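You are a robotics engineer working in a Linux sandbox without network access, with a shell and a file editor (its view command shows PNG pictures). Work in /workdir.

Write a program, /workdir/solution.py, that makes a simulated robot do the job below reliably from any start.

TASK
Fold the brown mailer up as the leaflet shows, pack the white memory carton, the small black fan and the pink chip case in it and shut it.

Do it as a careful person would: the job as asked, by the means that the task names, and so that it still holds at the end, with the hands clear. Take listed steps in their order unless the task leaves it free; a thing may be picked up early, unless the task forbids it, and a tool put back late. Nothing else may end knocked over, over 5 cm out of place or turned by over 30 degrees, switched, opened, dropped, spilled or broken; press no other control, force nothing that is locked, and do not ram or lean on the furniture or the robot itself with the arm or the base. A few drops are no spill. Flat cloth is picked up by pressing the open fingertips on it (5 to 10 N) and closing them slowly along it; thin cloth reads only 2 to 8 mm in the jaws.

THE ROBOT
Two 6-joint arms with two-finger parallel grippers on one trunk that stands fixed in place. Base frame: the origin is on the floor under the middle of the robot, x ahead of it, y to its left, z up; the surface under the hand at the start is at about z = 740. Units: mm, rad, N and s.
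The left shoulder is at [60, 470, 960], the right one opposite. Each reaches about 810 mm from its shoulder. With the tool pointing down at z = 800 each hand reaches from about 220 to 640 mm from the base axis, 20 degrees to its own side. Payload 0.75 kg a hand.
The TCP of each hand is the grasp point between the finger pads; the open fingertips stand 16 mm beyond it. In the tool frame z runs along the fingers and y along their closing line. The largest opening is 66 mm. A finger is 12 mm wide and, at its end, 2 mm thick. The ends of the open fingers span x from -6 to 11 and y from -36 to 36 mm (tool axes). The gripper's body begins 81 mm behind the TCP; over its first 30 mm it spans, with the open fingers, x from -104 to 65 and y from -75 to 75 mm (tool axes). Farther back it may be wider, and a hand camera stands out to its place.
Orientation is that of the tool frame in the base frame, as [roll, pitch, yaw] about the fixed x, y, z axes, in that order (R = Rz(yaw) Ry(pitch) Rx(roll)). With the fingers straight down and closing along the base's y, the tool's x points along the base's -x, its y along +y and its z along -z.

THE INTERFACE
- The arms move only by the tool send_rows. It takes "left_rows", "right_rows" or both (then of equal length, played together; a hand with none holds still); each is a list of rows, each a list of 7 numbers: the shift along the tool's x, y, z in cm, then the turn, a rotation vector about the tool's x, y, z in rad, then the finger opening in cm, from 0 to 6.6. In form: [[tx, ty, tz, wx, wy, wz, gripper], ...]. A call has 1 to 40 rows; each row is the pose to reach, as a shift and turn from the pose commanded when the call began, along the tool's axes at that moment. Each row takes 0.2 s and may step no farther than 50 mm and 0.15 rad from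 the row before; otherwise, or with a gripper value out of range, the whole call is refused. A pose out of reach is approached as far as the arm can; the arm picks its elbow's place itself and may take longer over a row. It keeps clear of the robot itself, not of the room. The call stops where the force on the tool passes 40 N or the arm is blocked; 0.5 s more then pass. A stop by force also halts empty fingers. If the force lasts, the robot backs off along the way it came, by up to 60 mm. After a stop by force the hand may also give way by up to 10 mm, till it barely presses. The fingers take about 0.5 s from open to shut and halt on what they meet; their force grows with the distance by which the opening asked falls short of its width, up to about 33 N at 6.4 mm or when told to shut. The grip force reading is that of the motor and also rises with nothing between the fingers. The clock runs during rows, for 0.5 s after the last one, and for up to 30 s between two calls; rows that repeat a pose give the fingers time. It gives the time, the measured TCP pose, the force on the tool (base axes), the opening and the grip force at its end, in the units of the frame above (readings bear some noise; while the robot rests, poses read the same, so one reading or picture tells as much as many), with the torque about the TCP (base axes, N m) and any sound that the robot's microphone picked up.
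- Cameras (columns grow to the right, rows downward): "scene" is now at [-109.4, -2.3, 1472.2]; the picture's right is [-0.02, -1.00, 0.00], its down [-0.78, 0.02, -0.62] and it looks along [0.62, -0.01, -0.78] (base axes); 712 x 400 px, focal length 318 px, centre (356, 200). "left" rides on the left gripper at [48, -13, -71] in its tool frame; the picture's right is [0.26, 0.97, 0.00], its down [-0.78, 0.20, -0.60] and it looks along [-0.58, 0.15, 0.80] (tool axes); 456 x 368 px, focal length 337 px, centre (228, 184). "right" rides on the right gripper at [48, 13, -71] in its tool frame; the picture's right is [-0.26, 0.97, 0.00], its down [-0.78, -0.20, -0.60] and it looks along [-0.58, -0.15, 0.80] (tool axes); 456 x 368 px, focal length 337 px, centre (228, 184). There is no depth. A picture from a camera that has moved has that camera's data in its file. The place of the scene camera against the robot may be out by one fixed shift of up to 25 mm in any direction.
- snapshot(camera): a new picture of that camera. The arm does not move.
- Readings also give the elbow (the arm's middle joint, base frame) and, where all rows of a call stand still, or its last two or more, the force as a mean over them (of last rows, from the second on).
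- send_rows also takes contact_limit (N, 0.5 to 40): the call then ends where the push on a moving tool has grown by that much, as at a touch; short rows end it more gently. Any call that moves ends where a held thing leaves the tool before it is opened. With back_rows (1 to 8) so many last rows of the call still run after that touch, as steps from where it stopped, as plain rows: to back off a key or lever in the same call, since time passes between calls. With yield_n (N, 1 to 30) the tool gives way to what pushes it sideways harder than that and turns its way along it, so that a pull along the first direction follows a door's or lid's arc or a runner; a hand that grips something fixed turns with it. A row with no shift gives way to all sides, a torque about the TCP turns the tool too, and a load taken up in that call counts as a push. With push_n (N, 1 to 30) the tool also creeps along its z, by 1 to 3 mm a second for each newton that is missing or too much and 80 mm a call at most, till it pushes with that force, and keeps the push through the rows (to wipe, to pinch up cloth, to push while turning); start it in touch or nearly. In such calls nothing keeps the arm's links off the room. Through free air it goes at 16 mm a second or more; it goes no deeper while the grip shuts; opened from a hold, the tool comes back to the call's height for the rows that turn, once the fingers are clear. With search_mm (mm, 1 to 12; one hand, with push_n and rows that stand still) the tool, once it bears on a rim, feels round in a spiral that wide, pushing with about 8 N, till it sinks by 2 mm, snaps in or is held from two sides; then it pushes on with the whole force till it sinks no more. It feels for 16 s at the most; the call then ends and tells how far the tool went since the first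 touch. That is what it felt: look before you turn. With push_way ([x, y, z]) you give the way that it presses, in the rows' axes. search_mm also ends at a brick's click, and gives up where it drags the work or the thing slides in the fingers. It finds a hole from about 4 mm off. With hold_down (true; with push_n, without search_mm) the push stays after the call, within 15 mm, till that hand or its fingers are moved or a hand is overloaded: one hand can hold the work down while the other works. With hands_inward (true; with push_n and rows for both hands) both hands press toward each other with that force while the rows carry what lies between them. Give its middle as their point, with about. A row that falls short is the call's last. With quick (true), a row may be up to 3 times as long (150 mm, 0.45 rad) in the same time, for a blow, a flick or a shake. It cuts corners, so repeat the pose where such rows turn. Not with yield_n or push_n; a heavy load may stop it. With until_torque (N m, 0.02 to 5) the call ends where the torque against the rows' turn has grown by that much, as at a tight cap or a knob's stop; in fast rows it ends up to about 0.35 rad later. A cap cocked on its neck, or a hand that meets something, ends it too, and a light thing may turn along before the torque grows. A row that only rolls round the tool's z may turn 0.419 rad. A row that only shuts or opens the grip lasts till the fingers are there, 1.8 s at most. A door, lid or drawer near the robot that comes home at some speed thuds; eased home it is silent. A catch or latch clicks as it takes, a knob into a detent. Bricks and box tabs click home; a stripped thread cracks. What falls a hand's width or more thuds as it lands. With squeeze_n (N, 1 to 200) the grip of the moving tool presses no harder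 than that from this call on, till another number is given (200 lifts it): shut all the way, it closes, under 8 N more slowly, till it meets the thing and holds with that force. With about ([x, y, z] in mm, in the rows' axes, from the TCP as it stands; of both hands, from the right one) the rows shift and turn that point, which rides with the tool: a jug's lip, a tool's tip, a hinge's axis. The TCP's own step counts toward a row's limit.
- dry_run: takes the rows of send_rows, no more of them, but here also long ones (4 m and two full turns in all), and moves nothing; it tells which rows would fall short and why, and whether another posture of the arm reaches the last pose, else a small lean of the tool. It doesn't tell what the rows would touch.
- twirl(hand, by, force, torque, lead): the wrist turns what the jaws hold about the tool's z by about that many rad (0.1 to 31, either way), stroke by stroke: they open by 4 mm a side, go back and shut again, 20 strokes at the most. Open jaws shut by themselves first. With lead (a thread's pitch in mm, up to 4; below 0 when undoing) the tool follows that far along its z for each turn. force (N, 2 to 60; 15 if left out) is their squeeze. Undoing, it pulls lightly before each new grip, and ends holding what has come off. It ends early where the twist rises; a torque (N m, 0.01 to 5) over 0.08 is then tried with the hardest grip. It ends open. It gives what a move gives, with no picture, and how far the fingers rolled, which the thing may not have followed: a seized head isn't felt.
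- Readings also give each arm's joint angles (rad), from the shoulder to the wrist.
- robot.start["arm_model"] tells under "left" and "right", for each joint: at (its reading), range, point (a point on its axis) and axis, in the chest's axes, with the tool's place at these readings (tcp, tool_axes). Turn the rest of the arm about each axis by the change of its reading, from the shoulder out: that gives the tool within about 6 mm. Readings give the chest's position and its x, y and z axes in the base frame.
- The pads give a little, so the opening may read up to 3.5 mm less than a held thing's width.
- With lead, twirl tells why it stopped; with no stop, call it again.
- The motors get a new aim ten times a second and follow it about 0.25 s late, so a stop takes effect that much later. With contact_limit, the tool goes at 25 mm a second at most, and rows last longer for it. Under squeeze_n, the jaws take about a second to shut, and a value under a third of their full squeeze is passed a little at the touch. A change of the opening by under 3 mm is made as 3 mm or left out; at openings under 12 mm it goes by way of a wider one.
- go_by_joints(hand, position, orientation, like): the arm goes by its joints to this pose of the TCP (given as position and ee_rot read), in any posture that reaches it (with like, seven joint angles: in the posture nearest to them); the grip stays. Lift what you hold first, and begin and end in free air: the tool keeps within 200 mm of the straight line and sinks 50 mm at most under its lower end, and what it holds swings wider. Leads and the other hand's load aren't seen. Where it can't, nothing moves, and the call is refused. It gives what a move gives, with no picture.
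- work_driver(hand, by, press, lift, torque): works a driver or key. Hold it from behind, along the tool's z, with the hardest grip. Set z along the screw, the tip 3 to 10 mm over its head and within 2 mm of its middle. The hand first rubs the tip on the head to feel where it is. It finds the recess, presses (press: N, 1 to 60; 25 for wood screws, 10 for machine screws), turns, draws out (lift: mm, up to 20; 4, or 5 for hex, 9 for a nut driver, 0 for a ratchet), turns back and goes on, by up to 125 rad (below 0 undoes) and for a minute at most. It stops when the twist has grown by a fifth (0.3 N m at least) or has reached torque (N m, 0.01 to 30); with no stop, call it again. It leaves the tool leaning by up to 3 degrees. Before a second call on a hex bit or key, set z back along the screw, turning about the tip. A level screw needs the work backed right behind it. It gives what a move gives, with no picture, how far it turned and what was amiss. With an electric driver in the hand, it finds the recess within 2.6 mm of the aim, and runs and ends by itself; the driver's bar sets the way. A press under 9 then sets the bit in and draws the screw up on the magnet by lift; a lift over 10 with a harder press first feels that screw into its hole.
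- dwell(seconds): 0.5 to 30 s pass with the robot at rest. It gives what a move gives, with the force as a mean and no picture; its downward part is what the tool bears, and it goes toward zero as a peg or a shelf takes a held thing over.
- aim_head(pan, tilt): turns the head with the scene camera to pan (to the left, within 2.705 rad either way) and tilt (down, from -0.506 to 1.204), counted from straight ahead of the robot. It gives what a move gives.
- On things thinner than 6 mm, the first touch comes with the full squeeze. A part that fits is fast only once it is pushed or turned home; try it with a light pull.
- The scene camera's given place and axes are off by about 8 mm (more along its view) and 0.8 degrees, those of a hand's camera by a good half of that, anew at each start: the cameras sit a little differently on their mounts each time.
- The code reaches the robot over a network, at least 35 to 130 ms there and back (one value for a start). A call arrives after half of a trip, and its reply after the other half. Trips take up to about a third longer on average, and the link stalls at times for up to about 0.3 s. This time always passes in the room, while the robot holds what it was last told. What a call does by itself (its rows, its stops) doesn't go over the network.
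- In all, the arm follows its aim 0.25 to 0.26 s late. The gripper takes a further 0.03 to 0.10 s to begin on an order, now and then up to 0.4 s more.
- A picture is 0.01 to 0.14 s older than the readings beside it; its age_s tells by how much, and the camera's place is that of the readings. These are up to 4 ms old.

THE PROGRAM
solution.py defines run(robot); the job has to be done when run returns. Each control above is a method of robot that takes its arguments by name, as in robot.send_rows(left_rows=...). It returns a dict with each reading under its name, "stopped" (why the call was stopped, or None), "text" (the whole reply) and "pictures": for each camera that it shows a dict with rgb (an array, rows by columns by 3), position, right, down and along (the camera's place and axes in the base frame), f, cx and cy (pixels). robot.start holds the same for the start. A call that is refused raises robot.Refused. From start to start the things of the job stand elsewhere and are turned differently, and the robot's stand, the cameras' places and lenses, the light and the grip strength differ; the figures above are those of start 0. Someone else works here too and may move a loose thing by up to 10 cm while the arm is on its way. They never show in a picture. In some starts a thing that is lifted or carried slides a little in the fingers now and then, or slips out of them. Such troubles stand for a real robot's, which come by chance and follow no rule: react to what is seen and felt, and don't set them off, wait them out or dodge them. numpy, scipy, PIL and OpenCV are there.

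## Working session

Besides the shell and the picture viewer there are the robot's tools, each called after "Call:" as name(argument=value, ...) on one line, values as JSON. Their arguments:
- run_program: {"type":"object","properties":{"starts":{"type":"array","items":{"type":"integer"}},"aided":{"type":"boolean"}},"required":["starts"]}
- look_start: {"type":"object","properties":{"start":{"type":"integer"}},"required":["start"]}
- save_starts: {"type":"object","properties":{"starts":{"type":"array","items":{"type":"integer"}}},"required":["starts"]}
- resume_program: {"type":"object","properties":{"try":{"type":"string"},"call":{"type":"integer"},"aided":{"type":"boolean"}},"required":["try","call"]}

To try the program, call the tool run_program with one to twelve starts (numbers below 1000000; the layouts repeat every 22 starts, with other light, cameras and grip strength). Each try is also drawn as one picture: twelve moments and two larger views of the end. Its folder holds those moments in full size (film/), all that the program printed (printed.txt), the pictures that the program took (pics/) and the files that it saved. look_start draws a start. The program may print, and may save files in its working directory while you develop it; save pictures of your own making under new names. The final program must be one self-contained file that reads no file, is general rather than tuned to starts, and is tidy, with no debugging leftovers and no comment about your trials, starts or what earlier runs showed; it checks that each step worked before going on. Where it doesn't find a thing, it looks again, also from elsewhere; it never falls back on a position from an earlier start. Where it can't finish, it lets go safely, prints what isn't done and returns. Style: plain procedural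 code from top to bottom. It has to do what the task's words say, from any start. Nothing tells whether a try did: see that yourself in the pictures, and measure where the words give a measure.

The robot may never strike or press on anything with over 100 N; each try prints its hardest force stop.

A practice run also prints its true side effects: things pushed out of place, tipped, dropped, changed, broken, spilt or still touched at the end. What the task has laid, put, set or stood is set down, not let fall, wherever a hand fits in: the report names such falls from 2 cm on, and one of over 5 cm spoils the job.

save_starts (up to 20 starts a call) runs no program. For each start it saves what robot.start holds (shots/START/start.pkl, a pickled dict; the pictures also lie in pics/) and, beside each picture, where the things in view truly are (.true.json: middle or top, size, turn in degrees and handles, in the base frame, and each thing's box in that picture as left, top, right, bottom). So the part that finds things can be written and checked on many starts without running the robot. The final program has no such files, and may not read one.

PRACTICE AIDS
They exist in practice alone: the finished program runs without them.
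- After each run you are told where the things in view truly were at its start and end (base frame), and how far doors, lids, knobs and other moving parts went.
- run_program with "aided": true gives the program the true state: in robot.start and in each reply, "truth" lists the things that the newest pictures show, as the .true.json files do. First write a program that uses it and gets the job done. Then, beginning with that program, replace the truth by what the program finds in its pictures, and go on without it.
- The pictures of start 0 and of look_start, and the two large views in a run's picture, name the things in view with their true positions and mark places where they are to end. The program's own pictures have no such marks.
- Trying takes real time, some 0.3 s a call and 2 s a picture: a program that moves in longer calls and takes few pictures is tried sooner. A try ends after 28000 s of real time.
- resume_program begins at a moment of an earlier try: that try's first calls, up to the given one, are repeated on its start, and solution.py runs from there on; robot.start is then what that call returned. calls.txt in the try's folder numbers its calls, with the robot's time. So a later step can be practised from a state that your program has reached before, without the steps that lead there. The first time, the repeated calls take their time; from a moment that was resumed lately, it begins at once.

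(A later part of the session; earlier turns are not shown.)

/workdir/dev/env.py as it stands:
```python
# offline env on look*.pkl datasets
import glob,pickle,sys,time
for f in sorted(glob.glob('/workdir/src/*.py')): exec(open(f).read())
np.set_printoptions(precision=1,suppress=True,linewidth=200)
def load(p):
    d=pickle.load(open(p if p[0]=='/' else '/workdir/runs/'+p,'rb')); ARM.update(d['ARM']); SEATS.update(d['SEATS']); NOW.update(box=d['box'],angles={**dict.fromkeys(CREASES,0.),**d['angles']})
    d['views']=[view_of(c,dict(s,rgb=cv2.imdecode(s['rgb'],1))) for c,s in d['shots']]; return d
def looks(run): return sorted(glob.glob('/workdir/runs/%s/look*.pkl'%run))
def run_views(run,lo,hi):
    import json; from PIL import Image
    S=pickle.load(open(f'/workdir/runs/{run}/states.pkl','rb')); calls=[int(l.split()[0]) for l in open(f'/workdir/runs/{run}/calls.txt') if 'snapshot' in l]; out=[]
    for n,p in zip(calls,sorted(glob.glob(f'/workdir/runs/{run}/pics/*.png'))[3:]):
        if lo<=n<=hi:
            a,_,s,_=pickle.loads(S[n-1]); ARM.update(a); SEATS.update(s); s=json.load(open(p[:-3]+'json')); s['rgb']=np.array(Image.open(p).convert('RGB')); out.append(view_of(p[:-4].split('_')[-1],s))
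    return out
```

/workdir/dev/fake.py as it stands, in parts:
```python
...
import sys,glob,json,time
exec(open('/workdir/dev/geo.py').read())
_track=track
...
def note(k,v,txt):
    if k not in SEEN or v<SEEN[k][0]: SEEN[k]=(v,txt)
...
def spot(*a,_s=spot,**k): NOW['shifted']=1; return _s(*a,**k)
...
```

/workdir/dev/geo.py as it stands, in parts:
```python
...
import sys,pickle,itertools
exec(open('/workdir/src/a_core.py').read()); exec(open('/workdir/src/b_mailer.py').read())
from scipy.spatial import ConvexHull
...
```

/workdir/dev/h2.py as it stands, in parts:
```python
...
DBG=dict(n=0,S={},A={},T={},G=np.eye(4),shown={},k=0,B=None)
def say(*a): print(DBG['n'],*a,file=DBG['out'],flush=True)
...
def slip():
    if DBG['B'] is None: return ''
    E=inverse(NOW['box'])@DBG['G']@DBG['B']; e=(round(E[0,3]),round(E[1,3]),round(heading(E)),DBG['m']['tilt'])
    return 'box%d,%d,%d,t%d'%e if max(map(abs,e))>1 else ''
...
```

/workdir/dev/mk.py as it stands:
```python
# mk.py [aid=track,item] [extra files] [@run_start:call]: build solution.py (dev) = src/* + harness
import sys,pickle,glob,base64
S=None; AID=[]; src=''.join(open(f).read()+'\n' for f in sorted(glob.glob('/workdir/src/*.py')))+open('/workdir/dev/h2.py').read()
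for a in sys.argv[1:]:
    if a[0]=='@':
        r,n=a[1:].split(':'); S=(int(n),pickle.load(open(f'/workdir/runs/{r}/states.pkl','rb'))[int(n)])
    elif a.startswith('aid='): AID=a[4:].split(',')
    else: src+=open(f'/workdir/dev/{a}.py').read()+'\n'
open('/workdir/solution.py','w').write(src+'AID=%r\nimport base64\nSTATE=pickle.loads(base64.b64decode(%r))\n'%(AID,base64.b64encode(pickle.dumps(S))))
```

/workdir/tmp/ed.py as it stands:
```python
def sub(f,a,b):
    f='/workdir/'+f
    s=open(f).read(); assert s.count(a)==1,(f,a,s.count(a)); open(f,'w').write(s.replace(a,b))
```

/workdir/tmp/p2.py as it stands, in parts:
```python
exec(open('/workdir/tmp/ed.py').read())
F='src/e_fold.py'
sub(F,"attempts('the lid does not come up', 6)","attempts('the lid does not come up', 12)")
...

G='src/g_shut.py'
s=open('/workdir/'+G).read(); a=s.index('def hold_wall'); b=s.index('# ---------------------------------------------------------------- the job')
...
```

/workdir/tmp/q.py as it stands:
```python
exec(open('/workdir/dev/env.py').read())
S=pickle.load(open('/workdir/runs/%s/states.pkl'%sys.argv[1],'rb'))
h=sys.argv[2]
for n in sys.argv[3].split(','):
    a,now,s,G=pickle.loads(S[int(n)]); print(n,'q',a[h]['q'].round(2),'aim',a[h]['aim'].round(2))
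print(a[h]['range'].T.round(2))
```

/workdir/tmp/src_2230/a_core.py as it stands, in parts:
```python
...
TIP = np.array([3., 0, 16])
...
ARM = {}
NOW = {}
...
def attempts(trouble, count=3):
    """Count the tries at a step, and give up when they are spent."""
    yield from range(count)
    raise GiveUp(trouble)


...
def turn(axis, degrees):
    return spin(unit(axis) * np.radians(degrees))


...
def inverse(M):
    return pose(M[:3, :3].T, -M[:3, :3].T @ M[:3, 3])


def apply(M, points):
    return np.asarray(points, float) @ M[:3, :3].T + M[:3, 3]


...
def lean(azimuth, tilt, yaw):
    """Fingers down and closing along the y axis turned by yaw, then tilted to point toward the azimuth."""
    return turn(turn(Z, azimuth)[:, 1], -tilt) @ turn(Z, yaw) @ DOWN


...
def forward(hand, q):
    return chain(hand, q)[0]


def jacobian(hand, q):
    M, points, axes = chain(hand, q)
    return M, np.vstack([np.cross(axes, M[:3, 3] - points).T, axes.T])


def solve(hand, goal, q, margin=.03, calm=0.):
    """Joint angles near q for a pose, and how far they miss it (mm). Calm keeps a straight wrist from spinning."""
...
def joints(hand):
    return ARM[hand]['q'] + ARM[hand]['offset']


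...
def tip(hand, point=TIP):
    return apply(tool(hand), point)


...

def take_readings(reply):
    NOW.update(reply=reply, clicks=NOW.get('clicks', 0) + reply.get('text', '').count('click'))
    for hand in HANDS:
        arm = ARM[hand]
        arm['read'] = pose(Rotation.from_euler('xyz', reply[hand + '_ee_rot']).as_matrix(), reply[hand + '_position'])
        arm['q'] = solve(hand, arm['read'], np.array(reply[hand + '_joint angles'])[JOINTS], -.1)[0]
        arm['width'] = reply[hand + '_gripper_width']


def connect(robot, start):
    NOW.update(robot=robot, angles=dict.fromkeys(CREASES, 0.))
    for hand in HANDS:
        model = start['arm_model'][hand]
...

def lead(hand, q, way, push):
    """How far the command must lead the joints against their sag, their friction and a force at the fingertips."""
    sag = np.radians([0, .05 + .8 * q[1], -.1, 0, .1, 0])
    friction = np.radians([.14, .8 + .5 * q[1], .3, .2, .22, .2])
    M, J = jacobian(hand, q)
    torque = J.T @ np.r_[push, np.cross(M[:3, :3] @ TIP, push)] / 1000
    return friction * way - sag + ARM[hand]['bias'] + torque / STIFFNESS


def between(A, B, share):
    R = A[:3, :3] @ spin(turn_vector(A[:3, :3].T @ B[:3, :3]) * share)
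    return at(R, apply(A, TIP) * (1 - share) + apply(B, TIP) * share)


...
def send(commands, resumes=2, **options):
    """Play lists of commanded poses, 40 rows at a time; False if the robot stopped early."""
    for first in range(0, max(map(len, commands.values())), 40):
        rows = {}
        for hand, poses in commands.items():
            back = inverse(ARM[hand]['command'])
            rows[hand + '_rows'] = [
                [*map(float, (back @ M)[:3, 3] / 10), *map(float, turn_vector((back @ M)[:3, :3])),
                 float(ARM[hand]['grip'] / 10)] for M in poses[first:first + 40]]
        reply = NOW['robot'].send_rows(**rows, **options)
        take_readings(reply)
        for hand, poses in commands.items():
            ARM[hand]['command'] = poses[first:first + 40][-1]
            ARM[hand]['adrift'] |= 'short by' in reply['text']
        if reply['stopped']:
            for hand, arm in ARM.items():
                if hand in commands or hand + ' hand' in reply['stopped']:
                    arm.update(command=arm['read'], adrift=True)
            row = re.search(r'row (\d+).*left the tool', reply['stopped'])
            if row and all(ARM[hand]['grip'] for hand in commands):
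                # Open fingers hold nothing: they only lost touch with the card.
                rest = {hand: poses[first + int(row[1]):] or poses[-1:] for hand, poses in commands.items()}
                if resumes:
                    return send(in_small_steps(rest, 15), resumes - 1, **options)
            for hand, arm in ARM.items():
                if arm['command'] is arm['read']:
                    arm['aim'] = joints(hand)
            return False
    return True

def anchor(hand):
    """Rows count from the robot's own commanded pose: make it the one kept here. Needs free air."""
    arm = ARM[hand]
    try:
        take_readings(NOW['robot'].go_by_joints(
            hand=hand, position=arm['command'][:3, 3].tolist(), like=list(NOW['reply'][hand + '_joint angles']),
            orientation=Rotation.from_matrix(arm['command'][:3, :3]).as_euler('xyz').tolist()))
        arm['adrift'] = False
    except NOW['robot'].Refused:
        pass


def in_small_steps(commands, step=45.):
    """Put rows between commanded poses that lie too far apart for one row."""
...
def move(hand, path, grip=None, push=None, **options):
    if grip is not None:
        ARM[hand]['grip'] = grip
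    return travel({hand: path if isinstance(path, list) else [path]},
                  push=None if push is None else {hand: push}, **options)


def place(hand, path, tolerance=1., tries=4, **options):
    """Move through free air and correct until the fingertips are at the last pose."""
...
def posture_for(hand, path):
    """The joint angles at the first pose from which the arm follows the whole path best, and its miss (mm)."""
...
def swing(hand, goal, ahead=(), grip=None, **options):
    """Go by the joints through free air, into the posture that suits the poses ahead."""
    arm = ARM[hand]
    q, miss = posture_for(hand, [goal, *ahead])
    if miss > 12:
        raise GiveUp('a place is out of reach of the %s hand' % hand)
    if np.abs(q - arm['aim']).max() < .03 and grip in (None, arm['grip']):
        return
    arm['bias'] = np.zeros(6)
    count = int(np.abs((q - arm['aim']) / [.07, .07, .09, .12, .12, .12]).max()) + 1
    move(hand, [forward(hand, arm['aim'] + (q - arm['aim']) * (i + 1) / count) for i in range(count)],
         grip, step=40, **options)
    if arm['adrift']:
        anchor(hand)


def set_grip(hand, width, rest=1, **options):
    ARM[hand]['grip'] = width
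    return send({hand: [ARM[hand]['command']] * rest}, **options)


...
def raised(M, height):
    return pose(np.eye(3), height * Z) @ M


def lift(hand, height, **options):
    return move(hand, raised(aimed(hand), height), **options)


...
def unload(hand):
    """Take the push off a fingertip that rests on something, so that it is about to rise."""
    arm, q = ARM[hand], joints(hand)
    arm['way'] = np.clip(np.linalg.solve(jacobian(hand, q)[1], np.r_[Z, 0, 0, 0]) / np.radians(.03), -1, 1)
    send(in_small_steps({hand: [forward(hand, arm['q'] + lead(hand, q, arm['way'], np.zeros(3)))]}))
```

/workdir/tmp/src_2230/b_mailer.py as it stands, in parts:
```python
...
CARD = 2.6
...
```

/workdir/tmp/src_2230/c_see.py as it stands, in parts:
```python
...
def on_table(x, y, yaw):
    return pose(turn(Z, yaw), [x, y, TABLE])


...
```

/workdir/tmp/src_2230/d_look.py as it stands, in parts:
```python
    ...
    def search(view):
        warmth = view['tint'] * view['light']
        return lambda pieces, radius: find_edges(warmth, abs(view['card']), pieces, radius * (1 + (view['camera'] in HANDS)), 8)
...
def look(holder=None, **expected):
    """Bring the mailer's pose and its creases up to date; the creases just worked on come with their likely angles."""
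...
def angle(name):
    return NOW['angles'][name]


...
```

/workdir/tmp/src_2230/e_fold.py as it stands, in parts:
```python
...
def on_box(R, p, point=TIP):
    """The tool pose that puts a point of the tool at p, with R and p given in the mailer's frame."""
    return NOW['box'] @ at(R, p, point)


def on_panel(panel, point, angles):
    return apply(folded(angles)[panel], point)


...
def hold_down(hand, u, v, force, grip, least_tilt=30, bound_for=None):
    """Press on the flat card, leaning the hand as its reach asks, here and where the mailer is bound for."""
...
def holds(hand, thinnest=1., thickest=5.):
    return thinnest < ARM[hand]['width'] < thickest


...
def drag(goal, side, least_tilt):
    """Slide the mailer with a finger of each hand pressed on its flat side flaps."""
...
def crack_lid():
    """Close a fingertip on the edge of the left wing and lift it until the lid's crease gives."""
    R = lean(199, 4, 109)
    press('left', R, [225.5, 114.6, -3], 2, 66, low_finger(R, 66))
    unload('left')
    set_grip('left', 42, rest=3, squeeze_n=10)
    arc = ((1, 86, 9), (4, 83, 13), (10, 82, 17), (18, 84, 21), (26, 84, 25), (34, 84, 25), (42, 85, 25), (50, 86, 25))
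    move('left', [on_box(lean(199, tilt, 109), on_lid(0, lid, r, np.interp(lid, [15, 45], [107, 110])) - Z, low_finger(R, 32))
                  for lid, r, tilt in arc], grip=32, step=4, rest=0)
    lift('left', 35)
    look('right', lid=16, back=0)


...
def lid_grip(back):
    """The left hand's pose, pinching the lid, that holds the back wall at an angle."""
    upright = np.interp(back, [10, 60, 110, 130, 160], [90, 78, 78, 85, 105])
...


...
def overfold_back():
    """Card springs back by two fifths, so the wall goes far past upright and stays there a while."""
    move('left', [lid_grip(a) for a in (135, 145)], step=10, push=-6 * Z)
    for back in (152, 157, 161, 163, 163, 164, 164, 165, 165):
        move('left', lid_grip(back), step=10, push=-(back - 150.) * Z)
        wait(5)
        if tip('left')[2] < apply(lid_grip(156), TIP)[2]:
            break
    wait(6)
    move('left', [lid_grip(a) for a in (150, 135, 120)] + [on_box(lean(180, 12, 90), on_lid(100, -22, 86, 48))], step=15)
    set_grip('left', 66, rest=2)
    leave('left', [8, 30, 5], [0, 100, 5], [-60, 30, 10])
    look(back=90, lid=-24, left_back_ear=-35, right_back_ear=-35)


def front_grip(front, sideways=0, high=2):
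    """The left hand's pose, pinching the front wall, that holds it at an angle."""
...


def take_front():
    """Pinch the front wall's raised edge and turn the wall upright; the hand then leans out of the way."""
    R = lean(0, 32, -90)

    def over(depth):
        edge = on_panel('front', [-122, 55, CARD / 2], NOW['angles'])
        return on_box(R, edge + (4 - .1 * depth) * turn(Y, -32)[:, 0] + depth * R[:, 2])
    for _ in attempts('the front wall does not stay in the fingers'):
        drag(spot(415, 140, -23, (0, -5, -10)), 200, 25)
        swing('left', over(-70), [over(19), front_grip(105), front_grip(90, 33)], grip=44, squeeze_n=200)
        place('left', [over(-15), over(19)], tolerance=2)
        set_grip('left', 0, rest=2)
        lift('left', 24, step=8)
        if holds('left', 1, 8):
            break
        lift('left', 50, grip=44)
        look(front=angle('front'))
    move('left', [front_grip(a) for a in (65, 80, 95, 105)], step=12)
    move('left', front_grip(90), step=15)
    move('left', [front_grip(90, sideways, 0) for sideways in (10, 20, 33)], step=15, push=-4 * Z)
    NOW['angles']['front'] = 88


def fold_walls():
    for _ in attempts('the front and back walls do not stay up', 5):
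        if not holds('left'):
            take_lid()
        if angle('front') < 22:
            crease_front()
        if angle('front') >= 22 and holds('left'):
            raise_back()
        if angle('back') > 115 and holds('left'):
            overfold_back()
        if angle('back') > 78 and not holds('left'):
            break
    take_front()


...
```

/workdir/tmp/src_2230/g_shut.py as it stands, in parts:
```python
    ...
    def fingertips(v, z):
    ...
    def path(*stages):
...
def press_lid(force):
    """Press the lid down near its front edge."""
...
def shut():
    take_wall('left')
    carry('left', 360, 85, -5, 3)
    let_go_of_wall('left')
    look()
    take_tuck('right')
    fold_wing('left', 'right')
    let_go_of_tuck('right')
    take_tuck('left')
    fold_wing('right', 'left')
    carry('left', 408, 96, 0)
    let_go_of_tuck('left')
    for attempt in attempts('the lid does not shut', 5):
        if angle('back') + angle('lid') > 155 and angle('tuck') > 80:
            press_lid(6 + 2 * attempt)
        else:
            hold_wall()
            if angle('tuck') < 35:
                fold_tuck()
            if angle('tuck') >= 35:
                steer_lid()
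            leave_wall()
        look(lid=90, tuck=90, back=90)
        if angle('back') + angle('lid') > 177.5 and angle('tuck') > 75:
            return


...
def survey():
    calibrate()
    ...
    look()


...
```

```bash
cd /workdir; export OMP_NUM_THREADS=1; cat > tmp/p1.py <<'E'
exec(open('/workdir/tmp/ed.py').read())
A='src/a_core.py'
sub(A,"""        arm['width'] = reply[hand + '_gripper_width']
""","""        arm['width'] = reply[hand + '_gripper_width']
        if reply.get('stopped'):
            # A stop leaves both arms commanded to rest where they are.
            arm.update(command=forward(hand, arm['q'] - .8 * sag_and_friction(hand, arm['q'])[0]), adrift=True)
""")
sub(A,'''def lead(hand, q, way, push):
    """How far the command must lead the joints against their sag, their friction and a force at the fingertips."""
    sag = np.radians([0, .05 + .8 * q[1], -.1, 0, .1, 0])
    friction = np.radians([.14, .8 + .5 * q[1], .3, .2, .22, .2])
    M, J = jacobian(hand, q)
''','''def sag_and_friction(hand, q):
    """How far the joints hang below their command, and how far they trail it when moving."""
    lever = -jacobian(hand, q)[1][2] / 1000
    return (np.radians([0, .38 + 1.43 * lever[1] + .51 * q[1], 1.36 * lever[2] - .07, 1.69 * lever[3] - .05, 0, 0]),
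            np.radians([.17, .57 + .85 * lever[1] + .22 * q[1], .4, .08 + abs(lever[3]), .23, .18]))


def lead(hand, q, way, push):
    """How far the command must lead the joints against their sag, their friction and a force at the fingertips."""
    sag, friction = sag_and_friction(hand, q)
    M, J = jacobian(hand, q)
''')
a=open('/workdir/'+A).read(); i=a.index("        take_readings(reply)\n        for hand, poses in commands.items():"); j=a.index("def anchor(hand)")
a=a[:i]+"""        for hand, poses in commands.items():
            ARM[hand]['command'] = poses[first:first + 40][-1]
            ARM[hand]['adrift'] |= 'short by' in reply['text']
        take_readings(reply)
        if reply['stopped']:
            row = re.search(r'row (\\d+).*left the tool', reply['stopped'])
            if row and resumes and all(ARM[hand]['grip'] for hand in commands):
                # Open fingers hold nothing: they only lost touch with the card.
                rest = {hand: poses[first + int(row[1]):] or poses[-1:] for hand, poses in commands.items()}
                return send(in_small_steps(rest, 15), resumes - 1, **options)
            for hand in commands:
                ARM[hand]['aim'] = joints(hand)
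            return False
    return True


"""+a[j:]
open('/workdir/'+A,'w').write(a)
sub(A,"""    arm = ARM[hand]
    try:
        take_readings(NOW['robot'].go_by_joints(
            hand=hand, position=arm['command'][:3, 3].tolist(), like=list(NOW['reply'][hand + '_joint angles']),
            orientation=Rotation.from_matrix(arm['command'][:3, :3]).as_euler('xyz').tolist()))
        arm['adrift'] = False
    except NOW['robot'].Refused:
        pass
""","""    arm = ARM[hand]
    with suppress(NOW['robot'].Refused):
        reply = NOW['robot'].go_by_joints(
            hand=hand, position=arm['command'][:3, 3].tolist(), like=list(NOW['reply'][hand + '_joint angles']),
            orientation=Rotation.from_matrix(arm['command'][:3, :3]).as_euler('xyz').tolist())
        arm['adrift'] = False
        take_readings(reply)
""")
sub(A,"""    move(hand, [forward(hand, arm['aim'] + (q - arm['aim']) * (i + 1) / count) for i in range(count)],
         grip, step=40, **options)
    if arm['adrift']:
        anchor(hand)
""","""    path = [forward(hand, arm['aim'] + (q - arm['aim']) * (i + 1) / count) for i in range(count)]
    if move(hand, path, grip, step=40, **options) and (arm['adrift'] or np.linalg.norm(tip(hand) - apply(goal, TIP)) > 10):
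        anchor(hand)
""")
E_='src/e_fold.py'
sub(E_,"""    unload('left')
    set_grip('left', 42, rest=3, squeeze_n=10)
    arc = ((1, 86, 9),""","""    set_grip('left', 36, rest=3, squeeze_n=12)
    arc = ((0, 86, 5), (1, 86, 8),""")
sub(E_,"""        if tip('left')[2] < apply(lid_grip(156), TIP)[2]:""","""        if tip('left')[2] < apply(lid_grip(156), TIP)[2] or NOW['reply']['left_force'][2] > 23.5:""")
sub(E_,"""    R = lean(0, 32, -90)

    def over(depth):""","""    R = turn(Y, -32) @ lean(-90, -15, -90)

    def over(depth):""")
sub(E_,"[over(19), front_grip(105), front_grip(90, 33)]","[over(19), front_grip(65, -15), front_grip(105), front_grip(90, 33)]")
sub(E_,"""[front_grip(a) for a in (65, 80, 95, 105)]""","""[front_grip(a, sideways) for a, sideways in ((65, -15), (80, -10), (95, -5), (105, 0))]""")
sub('src/g_shut.py',"press_lid(6 + 2 * attempt)","press_lid(10 + 2 * attempt)")
E
python3 tmp/p1.py; cat dev/fake.py | cut -c1-200 | head -90; cat dev/fakeall.sh
```

```text
# offline: play the choreography on a perfect robot; report reach, clearance
import sys,glob,json,time
exec(open('/workdir/dev/geo.py').read())
_track=track
for f in sorted(glob.glob('/workdir/src/[c-g]_*.py')): exec(open(f).read())
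FULL='-f' in sys.argv
def caller():
    f=sys._getframe(2); n=[]
    while f and f.f_code.co_name!='<module>':
        if f.f_code.co_name not in('travel','move','place','lift','leave','send'): n.append(f.f_code.co_name)
        f=f.f_back
    return n
def lead(*a): return np.zeros(6)
SEEN={}
def note(k,v,txt):
    if k not in SEEN or v<SEEN[k][0]: SEEN[k]=(v,txt)
def send(commands,**o):
    c=caller(); where='<'.join(c[:3]); n=max(map(len,commands.values())); NOW['t']+=.2*n+.6
    for h,P in commands.items():
        arm=ARM[h]; q=arm['q']; g='left' if h=='right' else 'right'; lo,hi=arm['range'].T
        for i,M in enumerate(P):
            q0=q; q,m=solve(h,M,q)
            if np.abs(q-q0).max()>.35: note((where,h,'jump'),-np.abs(q-q0).max(),'%.2f q5 %.2f'%(np.abs(q-q0).max(),q[4]))
            mg=np.minimum(q-lo,hi-q)
            if mg.min()<.035: note((where,h,'limit'),mg.min(),'q%d'%(mg.argmin()+1))
            if i%2 and i<len(P)-1: continue
            w=round(arm['grip']/10)*10; r,z=vs_room(h,M,w)
            if r<15: note((where,h,'plate'),r,r)
            if z<30: note((where,h,'table'),z,z)
            if np.linalg.norm(M[:3,3]-tool(g)[:3,3])<330 and FULL:
                a,b=(M,w),(tool(g),round(ARM[g]['grip']/10)*10); hh=vs_hand(*a,*b) if h=='left' else vs_hand(*b,*a)
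                if hh[0]<18: note((where,h,'hand'),hh[0],hh)
            if FULL and (c[0]=='swing' or 'let_go' in c[0] or c[0] in('pack','pick','lift_clear','make_room','take_wall')) and M[2,3]<1100:
                for d,k,p in vs_box(h,inverse(NOW['box'])@M,w,NOW['angles'],15 if c[0]=='swing' else 4): note((where,h,p),d,(d,k))
        if np.abs(q-arm['aim']).max()>.1 and len(P)>3: note((where,h,'branch'),-1,(q-arm['aim']).round(2))
        arm.update(q=arm['aim'].copy(),command=P[-1],width=arm['grip'])
    return True
def travel(paths,step=25.,push=None,rest=1,_t=travel,**o):
    r=_t(paths,step,push,rest,**o)
    for h,P in paths.items():
        q=ARM[h]['aim']
        for M in P[-1:]:
            m=np.linalg.norm(apply(M,TIP)-apply(aimed(h),TIP))
            if m>2: note(('<'.join(caller()[:3]),h,'miss'),-m,round(m))
    return r
def anchor(h): pass
def roll_side(h,_r=roll_side): _r(h); NOW['clicks']=2
def wait(s): NOW['t']+=s
def holds(h,*a): return ARM[h]['grip']==0
def set_grip(h,w,_s=set_grip,**k):
    r=_s(h,w,**k); ARM[h]['width']=max(w,17); return r
def unload(h): pass
RND=np.random.default_rng(int(time.time()))
def in_place(): return True
def do_job(): survey(); fold_walls(); fold_sides(); pack_all(); shut()
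def track(v,e,d): NOW['angles'].update(e); _t2(v,d); return True
def _t2(v,d):
    if '-r' in sys.argv and NOW.pop('shifted',0): NOW['box']=NOW['box']@pose(turn(Z,RND.choice([-3,3])),[*RND.choice([-6,6],2),0])
def spot(*a,_s=spot,**k): NOW['shifted']=1; return _s(*a,**k)
def drag(goal,*a,_d=drag): POSES.append((*goal[:2,3].round().astype(int).tolist(),round(heading(goal)))); _d(goal,*a)
def raise_back(_r=raise_back): _r(); NOW['box']=NOW['box']@pose(np.eye(3),[-24,0,0])
_pic=picture
def picture(c): return None
def near_edge(v,_n=near_edge):
    e=_n(_pic('scene')); POSES.append(int(e)); return e
def chart_obstacles(v,_c=chart_obstacles): pass
def calibrate(): stand_back()
def match_item(v,name,near,reach,*a):
    t=[t for t in TH if name in t['name']][0]; return pose(turn(Z,t['yaw']),[*t['centre'][:2],748]),1
def carry(h,*a,_c=carry,**k): _c(h,*a,**k); POSES.append((*NOW['box'][:2,3].round().astype(int).tolist(),round(heading(NOW['box']))))
def choose_grip(name,item,_c=choose_grip):
    t,g=_c(name,item); M=item@pose(turn(Z,t),np.zeros(3)); m=posture_for('right',[raised(M@g,80),M@g])[1]+posture_for('right',way_into_box(name,g))[1]; POSES.append((name[0],round(np.degrees(np.arccos
class R0:
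    def snapshot(s,camera): return S
for n in [int(a) for a in sys.argv[1:] if a[0]!='-']:
    S=pickle.load(open(f'/workdir/shots/{n}/start.pkl','rb')); NOW.clear(); connect(R0(),S); SEEN.clear(); POSES=[]
    TH=json.load(open(sorted(glob.glob(f'/workdir/shots/{n}/pics/*scene*.true.json'))[0]))['things']
    m=[t for t in TH if t['name']=='brown mailer'][0]; NOW['box']=BOX(*m['centre'][:2],wrapped(m['yaw']+90)); NOW['t']=0; NOW['reply']=dict(text='click',left_force=[0,0,10])
    chart_obstacles.__defaults__[0](_pic('scene'))
    try: do_job()
    except GiveUp as e:
        import traceback; print('GIVEUP',e,[f.name for f in traceback.extract_tb(sys.exc_info()[2])][2:])
    print(n,'t',round(NOW['t']),str(POSES).replace(' ',''))
    for k,(v,t) in SEEN.items(): print('   ',*k,t)
cd /workdir; (python3 dev/fake.py $* 0 1 2 3 4 5 6 7 8 9 > tmp/f1.txt & python3 dev/fake.py $* 10 11 12 13 14 15 16 17 18 19 > tmp/f2.txt; wait); grep -hv '^  ' tmp/f1.txt tmp/f2.txt | sed "s/'//g;s/(396,160,-15),//;s/(368,160,-8),//;s/(415,140,-23),//;s/(402,130,-22),//;s/(355,92,0),//;s/(365,105,-5),//;s/(360,80,44),//;s/,(360,85,-5)//;s/,(408,100,0)//;s/(285,140,-3),//"; grep -h '^  ' tmp/f1.txt tmp/f2.txt | tr -d "(,'" | awk '{j=4; while(j<NF && $j !~ /^-?[0-9q]/) j++; k=$1; for(i=2;i<j;i++) k=k" "$i; n[k]++; if(n[k]<8) v[k]=v[k]" "$j} END{for(k in n) print k,n[k]":",v[k]}' | sort | cut -c1-170
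```

```bash
cd /workdir; export OMP_NUM_THREADS=1; python3 - <<'E'
exec(open('/workdir/tmp/ed.py').read())
sub('src/a_core.py',"np.linalg.norm(tip(hand) - apply(goal, TIP)) > 10):","np.linalg.norm(tip(hand) - apply(path[-1], TIP)) > 10):")
sub('dev/fake.py',"""            mg=np.minimum(q-lo,hi-q)
""","""            mg=np.minimum(q-lo,hi-q)
            if c[0]!='swing' and abs(q[4])<.17: note((where,h,'wrist'),abs(q[4]),round(abs(q[4]),2))
""")
E
nproc; time bash dev/fakeall.sh 2>&1 | cut -c1-150
```

```text
1
0 t 739 [240,(285,180,-3),(396,184,-15),(368,184,-8),(415,180,-23),(402,178,-22),(m,13,0),(f,18,0),(c,13,0),(408,96,0)]
1 t 709 [243,(m,13,0),(f,18,0),(c,13,0),(408,96,0)]
2 t 748 [276,(296,140,-3),(406,160,-15),(m,13,0),(f,18,0),(c,13,0),(408,96,0)]
3 t 740 [240,(m,13,0),(f,18,0),(c,13,0),(408,96,0)]
4 t 744 [246,(m,13,0),(f,18,0),(c,13,0),(408,96,0)]
5 t 725 [243,(m,13,0),(f,18,0),(c,13,0),(408,96,0)]
6 t 752 [246,(m,13,0),(f,18,0),(c,13,0),(408,96,0)]
7 t 725 [240,(415,148,-23),(m,13,0),(f,18,0),(c,13,0),(408,96,0)]
8 t 747 [240,(m,13,0),(f,18,0),(c,23,0),(408,96,0)]
9 t 749 [243,(285,180,-3),(396,224,-15),(368,224,-8),(415,172,-33),(402,194,-25),(345,116,0),(365,113,-5),(350,96,44),(m,13,0),(f,23,0),(c,18,0),(360,
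10 t 748 [243,(405,140,-23),(m,13,0),(f,18,0),(c,13,0),(408,96,0)]
11 t 705 [240,(m,13,0),(f,18,0),(c,13,0),(408,96,0)]
12 t 755 [240,(275,92,-3),(386,104,-15),(405,84,-23),(392,114,-22),(m,13,0),(f,18,0),(c,13,0),(408,96,0)]
13 t 707 [243,(402,138,-22),(m,13,0),(f,18,0),(c,13,0),(408,96,0)]
14 t 747 [285,(305,156,-3),(415,160,-15),(m,13,0),(f,18,0),(c,13,0),(408,96,0)]
15 t 750 [240,(m,13,0),(f,18,0),(c,13,0),(408,96,0)]
16 t 751 [243,(285,204,-3),(396,224,-15),(368,224,-8),(415,172,-33),(392,186,-25),(355,100,0),(360,96,44),(m,13,0),(f,23,0),(c,18,0),(360,93,-5),(408,
17 t 733 [243,(m,13,0),(f,18,0),(c,13,0),(408,96,0)]
18 t 745 [246,(285,148,-3),(396,176,-15),(368,176,-8),(415,140,-28),(402,130,-25),(m,13,0),(f,18,0),(c,13,0),(408,96,0)]
19 t 777 [243,(285,116,-3),(396,184,-15),(415,100,-23),(402,114,-22),(m,13,0),(f,18,0),(c,13,0),(408,96,0)]
crease_front<fold_walls<do_job right plate 2:  7 7
crease_front<fold_walls<do_job right table 2:  29 29
drag<drag<take_front left wrist 20:  0.01 0.01 0.01 0.01 0.01 0.01 0.01
drag<drag<take_lid right plate 1:  13
drag<drag<take_lid right table 2:  28 19
drag<drag<take_lid right wrist 4:  0.11 0.07 0.08 0.13
fold_back_ear<fold_ears<fold_sides left table 20:  29 29 29 29 29 29 29
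fold_back_ear<fold_ears<fold_sides right table 20:  23 27 27 27 27 27 27
fold_back_ear<fold_ears<fold_sides right wrist 20:  0.01 0.02 0.02 0.02 0.02 0.02 0.02
fold_front_ear<fold_ears<fold_sides right plate 2:  14 13
hold_wall<shut<do_job right table 20:  24 24 24 24 24 24 24
pack<pack_all<do_job right plate 1:  12
pick<pack<pack_all right plate 1:  9
press<hold_down<crease_front right plate 1:  14
press<hold_down<crease_front right table 2:  19 19
press<hold_down<drag left wrist 20:  0.03 0.01 0.01 0.01 0.01 0.01 0.01
press<hold_down<drag right table 2:  28 19
press<hold_down<raise_back right table 2:  19 19
press<hold_down<take_lid right table 20:  25 25 25 25 25 25 25
press<hold_down<take_lid right wrist 14:  0.16 0.16 0.16 0.16 0.16 0.16 0.16
raise_back<raise_back<fold_walls right wrist 2:  0.17 0.17
set_grip<set_grip<pick right plate 1:  9
set_grip<set_grip<take_front left plate 2:  13 13
take_front<fold_walls<do_job left jump 2:  0.40 0.40
take_front<fold_walls<do_job left plate 17:  11 11 11 11 11 11 11
take_lid<fold_walls<do_job right wrist 19:  0.16 0.08 0.09 0.08 0.08 0.08 0.08
real	1m11.336s
user	2m21.076s
sys	0m0.316s
```

```bash
cd /workdir; export OMP_NUM_THREADS=1; cat > tmp/tf.py <<'E'
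exec(open('/workdir/dev/env.py').read())
np.set_printoptions(precision=2)
a,now,s,G=pickle.loads(pickle.load(open('/workdir/runs/072_start9/states.pkl','rb'))[265]); ARM.update(a); NOW.update(now)
for x,y,yaw in ((412,100,-22),(412,140,-22),(412,175,-33),(412,226,-22)):
  for side in (28,):
    NOW['box']=on_table(x,y,yaw); NOW['angles']['front']=28
    R=turn(Y,-32)@lean(-90,side,-90)
    def over(depth):
        edge = on_panel('front', [-122, 55, CARD / 2], NOW['angles'])
        return on_box(R, edge + (4 - .1 * depth) * turn(Y, -32)[:, 0] + depth * R[:, 2])
    path=[over(-70),over(19),raised(over(19),24)]+[front_grip(a,side) for a in (65,80,95,105,90)]+[front_grip(90,33)]
    q,miss=posture_for('left',path); Q=[q]
    for A,B in zip(path,path[1:]):
        for sh in np.linspace(0,1,9)[1:]: q,m=solve('left',between(A,B,sh),q,calm=6); miss=max(miss,m)
        Q.append(q)
    Q=np.array(Q); print(y,side,'miss%.1f'%miss,'q4',Q[:,3],'q5',Q[:,4],'q6',Q[:,5])
E
python3 tmp/tf.py; python3 tmp/q.py 072_start3 left 228,229,262,266
```

```text
100 28 miss2.7 q4 [-1.35 -0.82 -0.92 -1.53 -2.27 -2.51 -2.58 -2.46 -2.35] q5 [-0.44 -0.49 -0.43 -0.4  -0.62 -0.94 -1.17 -0.83 -0.86] q6 [-0.14 -0.59 -0.47  0.14  0.97  1.32  1.46  1.23  1.11]
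140 28 miss2.2 q4 [-1.49 -0.91 -1.02 -1.56 -2.26 -2.52 -2.59 -2.46 -2.36] q5 [-0.52 -0.55 -0.5  -0.46 -0.64 -0.94 -1.16 -0.84 -0.88] q6 [-0.15 -0.63 -0.5   0.06  0.86  1.23  1.38  1.14  1.02]
175 28 miss1.2 q4 [-1.94 -1.49 -1.59 -1.93 -2.39 -2.62 -2.7  -2.57 -2.49] q5 [-0.76 -0.64 -0.64 -0.65 -0.81 -1.08 -1.29 -0.99 -1.05] q6 [-0.12 -0.47 -0.34  0.09  0.69  1.05  1.22  0.96  0.88]
226 28 miss1.5 q4 [-1.82 -1.22 -1.34 -1.73 -2.29 -2.56 -2.65 -2.5  -2.42] q5 [-0.71 -0.65 -0.62 -0.58 -0.71 -0.97 -1.17 -0.88 -0.94] q6 [-0.2  -0.67 -0.53 -0.05  0.65  1.04  1.21  0.94  0.85]
228 q [ 0.4  0.5  1.9  0.7  0.9 -2.2] aim [ 0.4  0.5  1.9  0.8  0.8 -2.1]
229 q [ 0.5  0.5  1.9  0.7  0.9 -2.2] aim [ 0.4  0.5  1.9  0.8  0.8 -2.1]
262 q [ 0.5  0.5  1.9  0.7  0.9 -2.1] aim [ 0.7  0.3  2.2  1.2  0.4 -1.9]
266 q [ 0.8  0.4  2.2  1.1  0.4 -2. ] aim [ 0.7  0.3  2.2  1.2  0.4 -1.9]
[[-3.  -1.8  0.  -3.  -1.8 -3. ]
 [ 3.   1.2  3.1  3.   2.2  3. ]]
```

```bash
cd /workdir; export OMP_NUM_THREADS=1; python3 - <<'E'
exec(open('/workdir/tmp/ed.py').read())
f='src/e_fold.py'
a=open('/workdir/'+f).read(); i=a.index("def take_front"); j=a.index("def fold_walls")
a=a[:i]+'''def take_front():
    """Pinch the front wall's raised edge and turn the wall upright; the hand then leans out of the way."""
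    def over(depth):
        edge = on_panel('front', [-122, 55, CARD / 2], NOW['angles'])
        return on_box(R, edge + (4 - .1 * depth) * turn(Y, -32)[:, 0] + depth * R[:, 2])
    for _ in attempts('the front wall does not stay in the fingers'):
        drag(spot(419, 140, -23, (0, -5, -10)), 200, 25)
        # Near its shoulder, the hand leans a little so that the wrist does not come straight.
        aside = np.interp(NOW['box'][1, 3], [130, 230], [0, -15])
        R = turn(Y, -32) @ lean(-90, aside, -90)
        raising = [front_grip(a, aside * share) for a, share in ((65, 1), (80, .7), (95, .3), (105, 0))]
        swing('left', over(-70), [over(19), *raising, front_grip(90, 33)], grip=44, squeeze_n=200)
        place('left', [over(-15), over(19)], tolerance=2)
        set_grip('left', 0, rest=2)
        lift('left', 24, step=8)
        if holds('left', 1, 8):
            break
        lift('left', 50, grip=44)
        look(front=angle('front'))
    move('left', raising, step=12)
    move('left', front_grip(90), step=15)
    move('left', [front_grip(90, sideways, 0) for sideways in (10, 20, 33)], step=15, push=-4 * Z)
    NOW['angles']['front'] = 88


'''+a[j:]
open('/workdir/'+f,'w').write(a)
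E
cat > tmp/tf.py <<'E'
exec(open('/workdir/dev/env.py').read())
np.set_printoptions(precision=2)
a,now,s,G=pickle.loads(pickle.load(open('/workdir/runs/072_start9/states.pkl','rb'))[265]); ARM.update(a); NOW.update(now)
for x,y,yaw in ((416,100,-22),(416,140,-22),(416,175,-33),(416,180,-22),(416,226,-22)):
    NOW['box']=on_table(x,y,yaw); NOW['angles']['front']=28
    side=np.interp(y,[130,230],[0,-15]); R=turn(Y,-32)@lean(-90,side,-90)
    def over(depth):
        edge = on_panel('front', [-122, 55, CARD / 2], NOW['angles'])
        return on_box(R, edge + (4 - .1 * depth) * turn(Y, -32)[:, 0] + depth * R[:, 2])
    path=[over(-70),over(19),raised(over(19),24)]+[front_grip(a, side * share) for a, share in ((65, 1), (80, .7), (95, .3), (105, 0))]+[front_grip(90,33)]
    q,miss=posture_for('left',path); Q=[q]
    for A,B in zip(path,path[1:]):
        for sh in np.linspace(0,1,9)[1:]: q,m=solve('left',between(A,B,sh),q,calm=6); miss=max(miss,m)
        Q.append(q)
    Q=np.array(Q); print(y,side,'miss%.1f'%miss,'q4',Q[:,3],'q5',Q[:,4],'q6',Q[:,5])
E
python3 tmp/tf.py; python3 dev/fake.py 0 1 9 10 12 16 | grep -E "^[0-9]|take_front" | cut -c1-160
```

```text
100 0.0 miss4.0 q4 [-1.04 -1.69 -1.54 -0.76 -0.12  0.03  0.08  0.78] q5 [0.38 0.29 0.29 0.31 0.65 1.03 1.29 0.87] q6 [-0.    0.62  0.46 -0.39 -1.07 -1.24 -1.29 -2.02]
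140 -1.5 miss4.5 q4 [-1.1  -1.91 -1.76 -0.92 -0.14  0.02  0.07  0.77] q5 [0.36 0.3  0.28 0.27 0.6  0.98 1.23 0.89] q6 [ 0.01  0.79  0.62 -0.28 -1.12 -1.3  -1.35 -2.11]
175 -6.75 miss8.1 q4 [-1.25 -2.41 -2.32 -1.35 -0.18 -0.04 -0.    0.64] q5 [0.22 0.29 0.23 0.17 0.56 0.95 1.21 1.05] q6 [-0.18  0.95  0.85 -0.14 -1.36 -1.52 -1.57 -2.26]
180 -7.5 miss3.4 q4 [-1.14 -1.89 -1.73 -1.06 -0.26 -0.03  0.05  0.75] q5 [0.45 0.38 0.36 0.34 0.59 0.94 1.18 0.91] q6 [ 0.06  0.76  0.58 -0.16 -1.05 -1.33 -1.41 -2.19]
226 -14.399999999999999 miss2.5 q4 [-1.19 -1.9  -1.75 -1.22 -0.41 -0.08  0.03  0.71] q5 [0.56 0.48 0.45 0.42 0.58 0.9  1.13 0.95] q6 [ 0.12  0.75  0.58 -0.04 -0.98 -1.37 -1.49 -2.28]
0 t 740 [240,(285,180,-3),(396,184,-15),(368,184,-8),(419,164,-33),(402,178,-22),(355,92,0),(365,105,-5),(360,80,44),('m',13,0),('f',18,0),('c',13,0),(360,85,-5
    drag<drag<take_front left wrist 0.0
    take_front<fold_walls<do_job left wrist 0.14
    take_front<fold_walls<do_job left jump 0.56 q5 0.23
1 t 709 [243,(285,140,-3),(396,160,-15),(368,160,-8),(419,140,-23),(402,130,-22),(355,92,0),(365,105,-5),(360,80,44),('m',13,0),('f',18,0),('c',13,0),(360,85,-5
    drag<drag<take_front left wrist 0.0
    take_front<fold_walls<do_job left jump 0.50 q5 0.33
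9 t 750 [243,(285,180,-3),(396,224,-15),(368,224,-8),(419,180,-33),(402,194,-25),(345,116,0),(365,113,-5),(350,96,44),('m',13,0),('f',23,0),('c',18,0),(360,109,
    drag<drag<take_front left wrist 0.03
    take_front<fold_walls<do_job left wrist 0.17
    take_front<fold_walls<do_job left jump 0.54 q5 0.23
10 t 748 [243,(285,140,-3),(396,160,-15),(368,160,-8),(419,84,-23),(402,130,-22),(355,92,0),(365,105,-5),(360,80,44),('m',13,0),('f',18,0),('c',13,0),(360,85,-5
    drag<drag<take_front left wrist 0.03
    take_front<fold_walls<do_job left jump 0.37 q5 0.42
12 t 755 [240,(275,92,-3),(386,104,-15),(368,160,-8),(409,84,-23),(392,114,-22),(355,92,0),(365,105,-5),(360,80,44),('m',13,0),('f',18,0),('c',13,0),(360,85,-5)
    drag<drag<take_front left wrist 0.03
    take_front<fold_walls<do_job left jump 0.38 q5 0.41
16 t 751 [243,(285,204,-3),(396,224,-15),(368,224,-8),(419,180,-33),(392,186,-25),(355,100,0),(365,105,-5),(360,96,44),('m',13,0),('f',23,0),('c',18,0),(360,93,
    drag<drag<take_front left wrist 0.03
    take_front<fold_walls<do_job left wrist 0.17
    take_front<fold_walls<do_job left jump 0.54 q5 0.23
```

```bash
cd /workdir; export OMP_NUM_THREADS=1; python3 - <<'E'
exec(open('/workdir/tmp/ed.py').read())
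f='src/e_fold.py'
sub(f,"spot(419, 140","spot(415, 140")
sub(f,"""        # Near its shoulder, the hand leans a little so that the wrist does not come straight.
        aside = np.interp(NOW['box'][1, 3], [130, 230], [0, -15])
""","""        # Tilted straight away from its shoulder, the wrist would lock: the hand then leans aside a little.
        reach = np.array([-122, 55, 0]) - apply(inverse(NOW['box']), ARM['left']['points'][0])
        aside = np.interp(np.degrees(np.arctan2(reach[1], reach[0])), [-22, 3], [0, -14])
""")
E
python3 dev/fake.py 0 1 9 10 12 16 | grep -E "^[0-9]|  take_front|<take_front<" | cut -c1-110; python3 dev/mk.py
```

```text
0 t 739 [240,(285,180,-3),(396,184,-15),(368,184,-8),(415,180,-23),(402,178,-22),(355,92,0),(365,105,-5),(360,
    take_front<fold_walls<do_job left jump 0.48 q5 0.31
1 t 708 [243,(285,140,-3),(396,160,-15),(368,160,-8),(415,140,-23),(402,130,-22),(355,92,0),(365,105,-5),(360,
    take_front<fold_walls<do_job left jump 0.48 q5 0.34
9 t 749 [243,(285,180,-3),(396,224,-15),(368,224,-8),(415,172,-33),(402,194,-25),(345,116,0),(365,113,-5),(350
    take_front<fold_walls<do_job left jump 0.45 q5 0.35
10 t 747 [243,(285,140,-3),(396,160,-15),(368,160,-8),(405,140,-23),(402,130,-22),(355,92,0),(365,105,-5),(360
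    take_front<fold_walls<do_job left plate 13
    take_front<fold_walls<do_job left jump 0.49 q5 0.32
12 t 755 [240,(275,92,-3),(386,104,-15),(368,160,-8),(405,84,-23),(392,114,-22),(355,92,0),(365,105,-5),(360,8
    take_front<fold_walls<do_job left plate 14
    take_front<fold_walls<do_job left jump 0.38 q5 0.41
16 t 751 [243,(285,204,-3),(396,224,-15),(368,224,-8),(415,172,-33),(392,186,-25),(355,100,0),(365,105,-5),(36
    take_front<fold_walls<do_job left jump 0.45 q5 0.35
```

```bash
cd /workdir; cat > dev/e28.py <<'E'
def do_job():
    survey()
    drag(spot(max(285, NOW['edge'] + 20), 140, -3, (10, 5, 0, -5, -10), (0, -10, -20), left=[294, 135, 266]), 122, 0)
    hold_down('right', 62, -34, 15, 66, 41)
    for k in range(2):
        crack_lid()
        say('TRIAL',k,'-> %.1f'%DBG['A'].get('lid',0),slip())
        if angle('lid')>=6: break
E
python3 dev/mk.py e28; sed -n '/^def crack_lid/,/^def stand/p' src/e_fold.py
```

```text
def crack_lid():
    """Close a fingertip on the edge of the left wing and lift it until the lid's crease gives."""
    R = lean(199, 4, 109)
    press('left', R, [225.5, 114.6, -3], 2, 66, low_finger(R, 66))
    set_grip('left', 36, rest=3, squeeze_n=12)
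    arc = ((0, 86, 5), (1, 86, 8), (4, 83, 13), (10, 82, 17), (18, 84, 21), (26, 84, 25), (34, 84, 25), (42, 85, 25), (50, 86, 25))
    move('left', [on_box(lean(199, tilt, 109), on_lid(0, lid, r, np.interp(lid, [15, 45], [107, 110])) - Z, low_finger(R, 32))
                  for lid, r, tilt in arc], grip=32, step=4, rest=0)
    lift('left', 35)
    look('right', lid=16, back=0)


def stand_lid_up():
```

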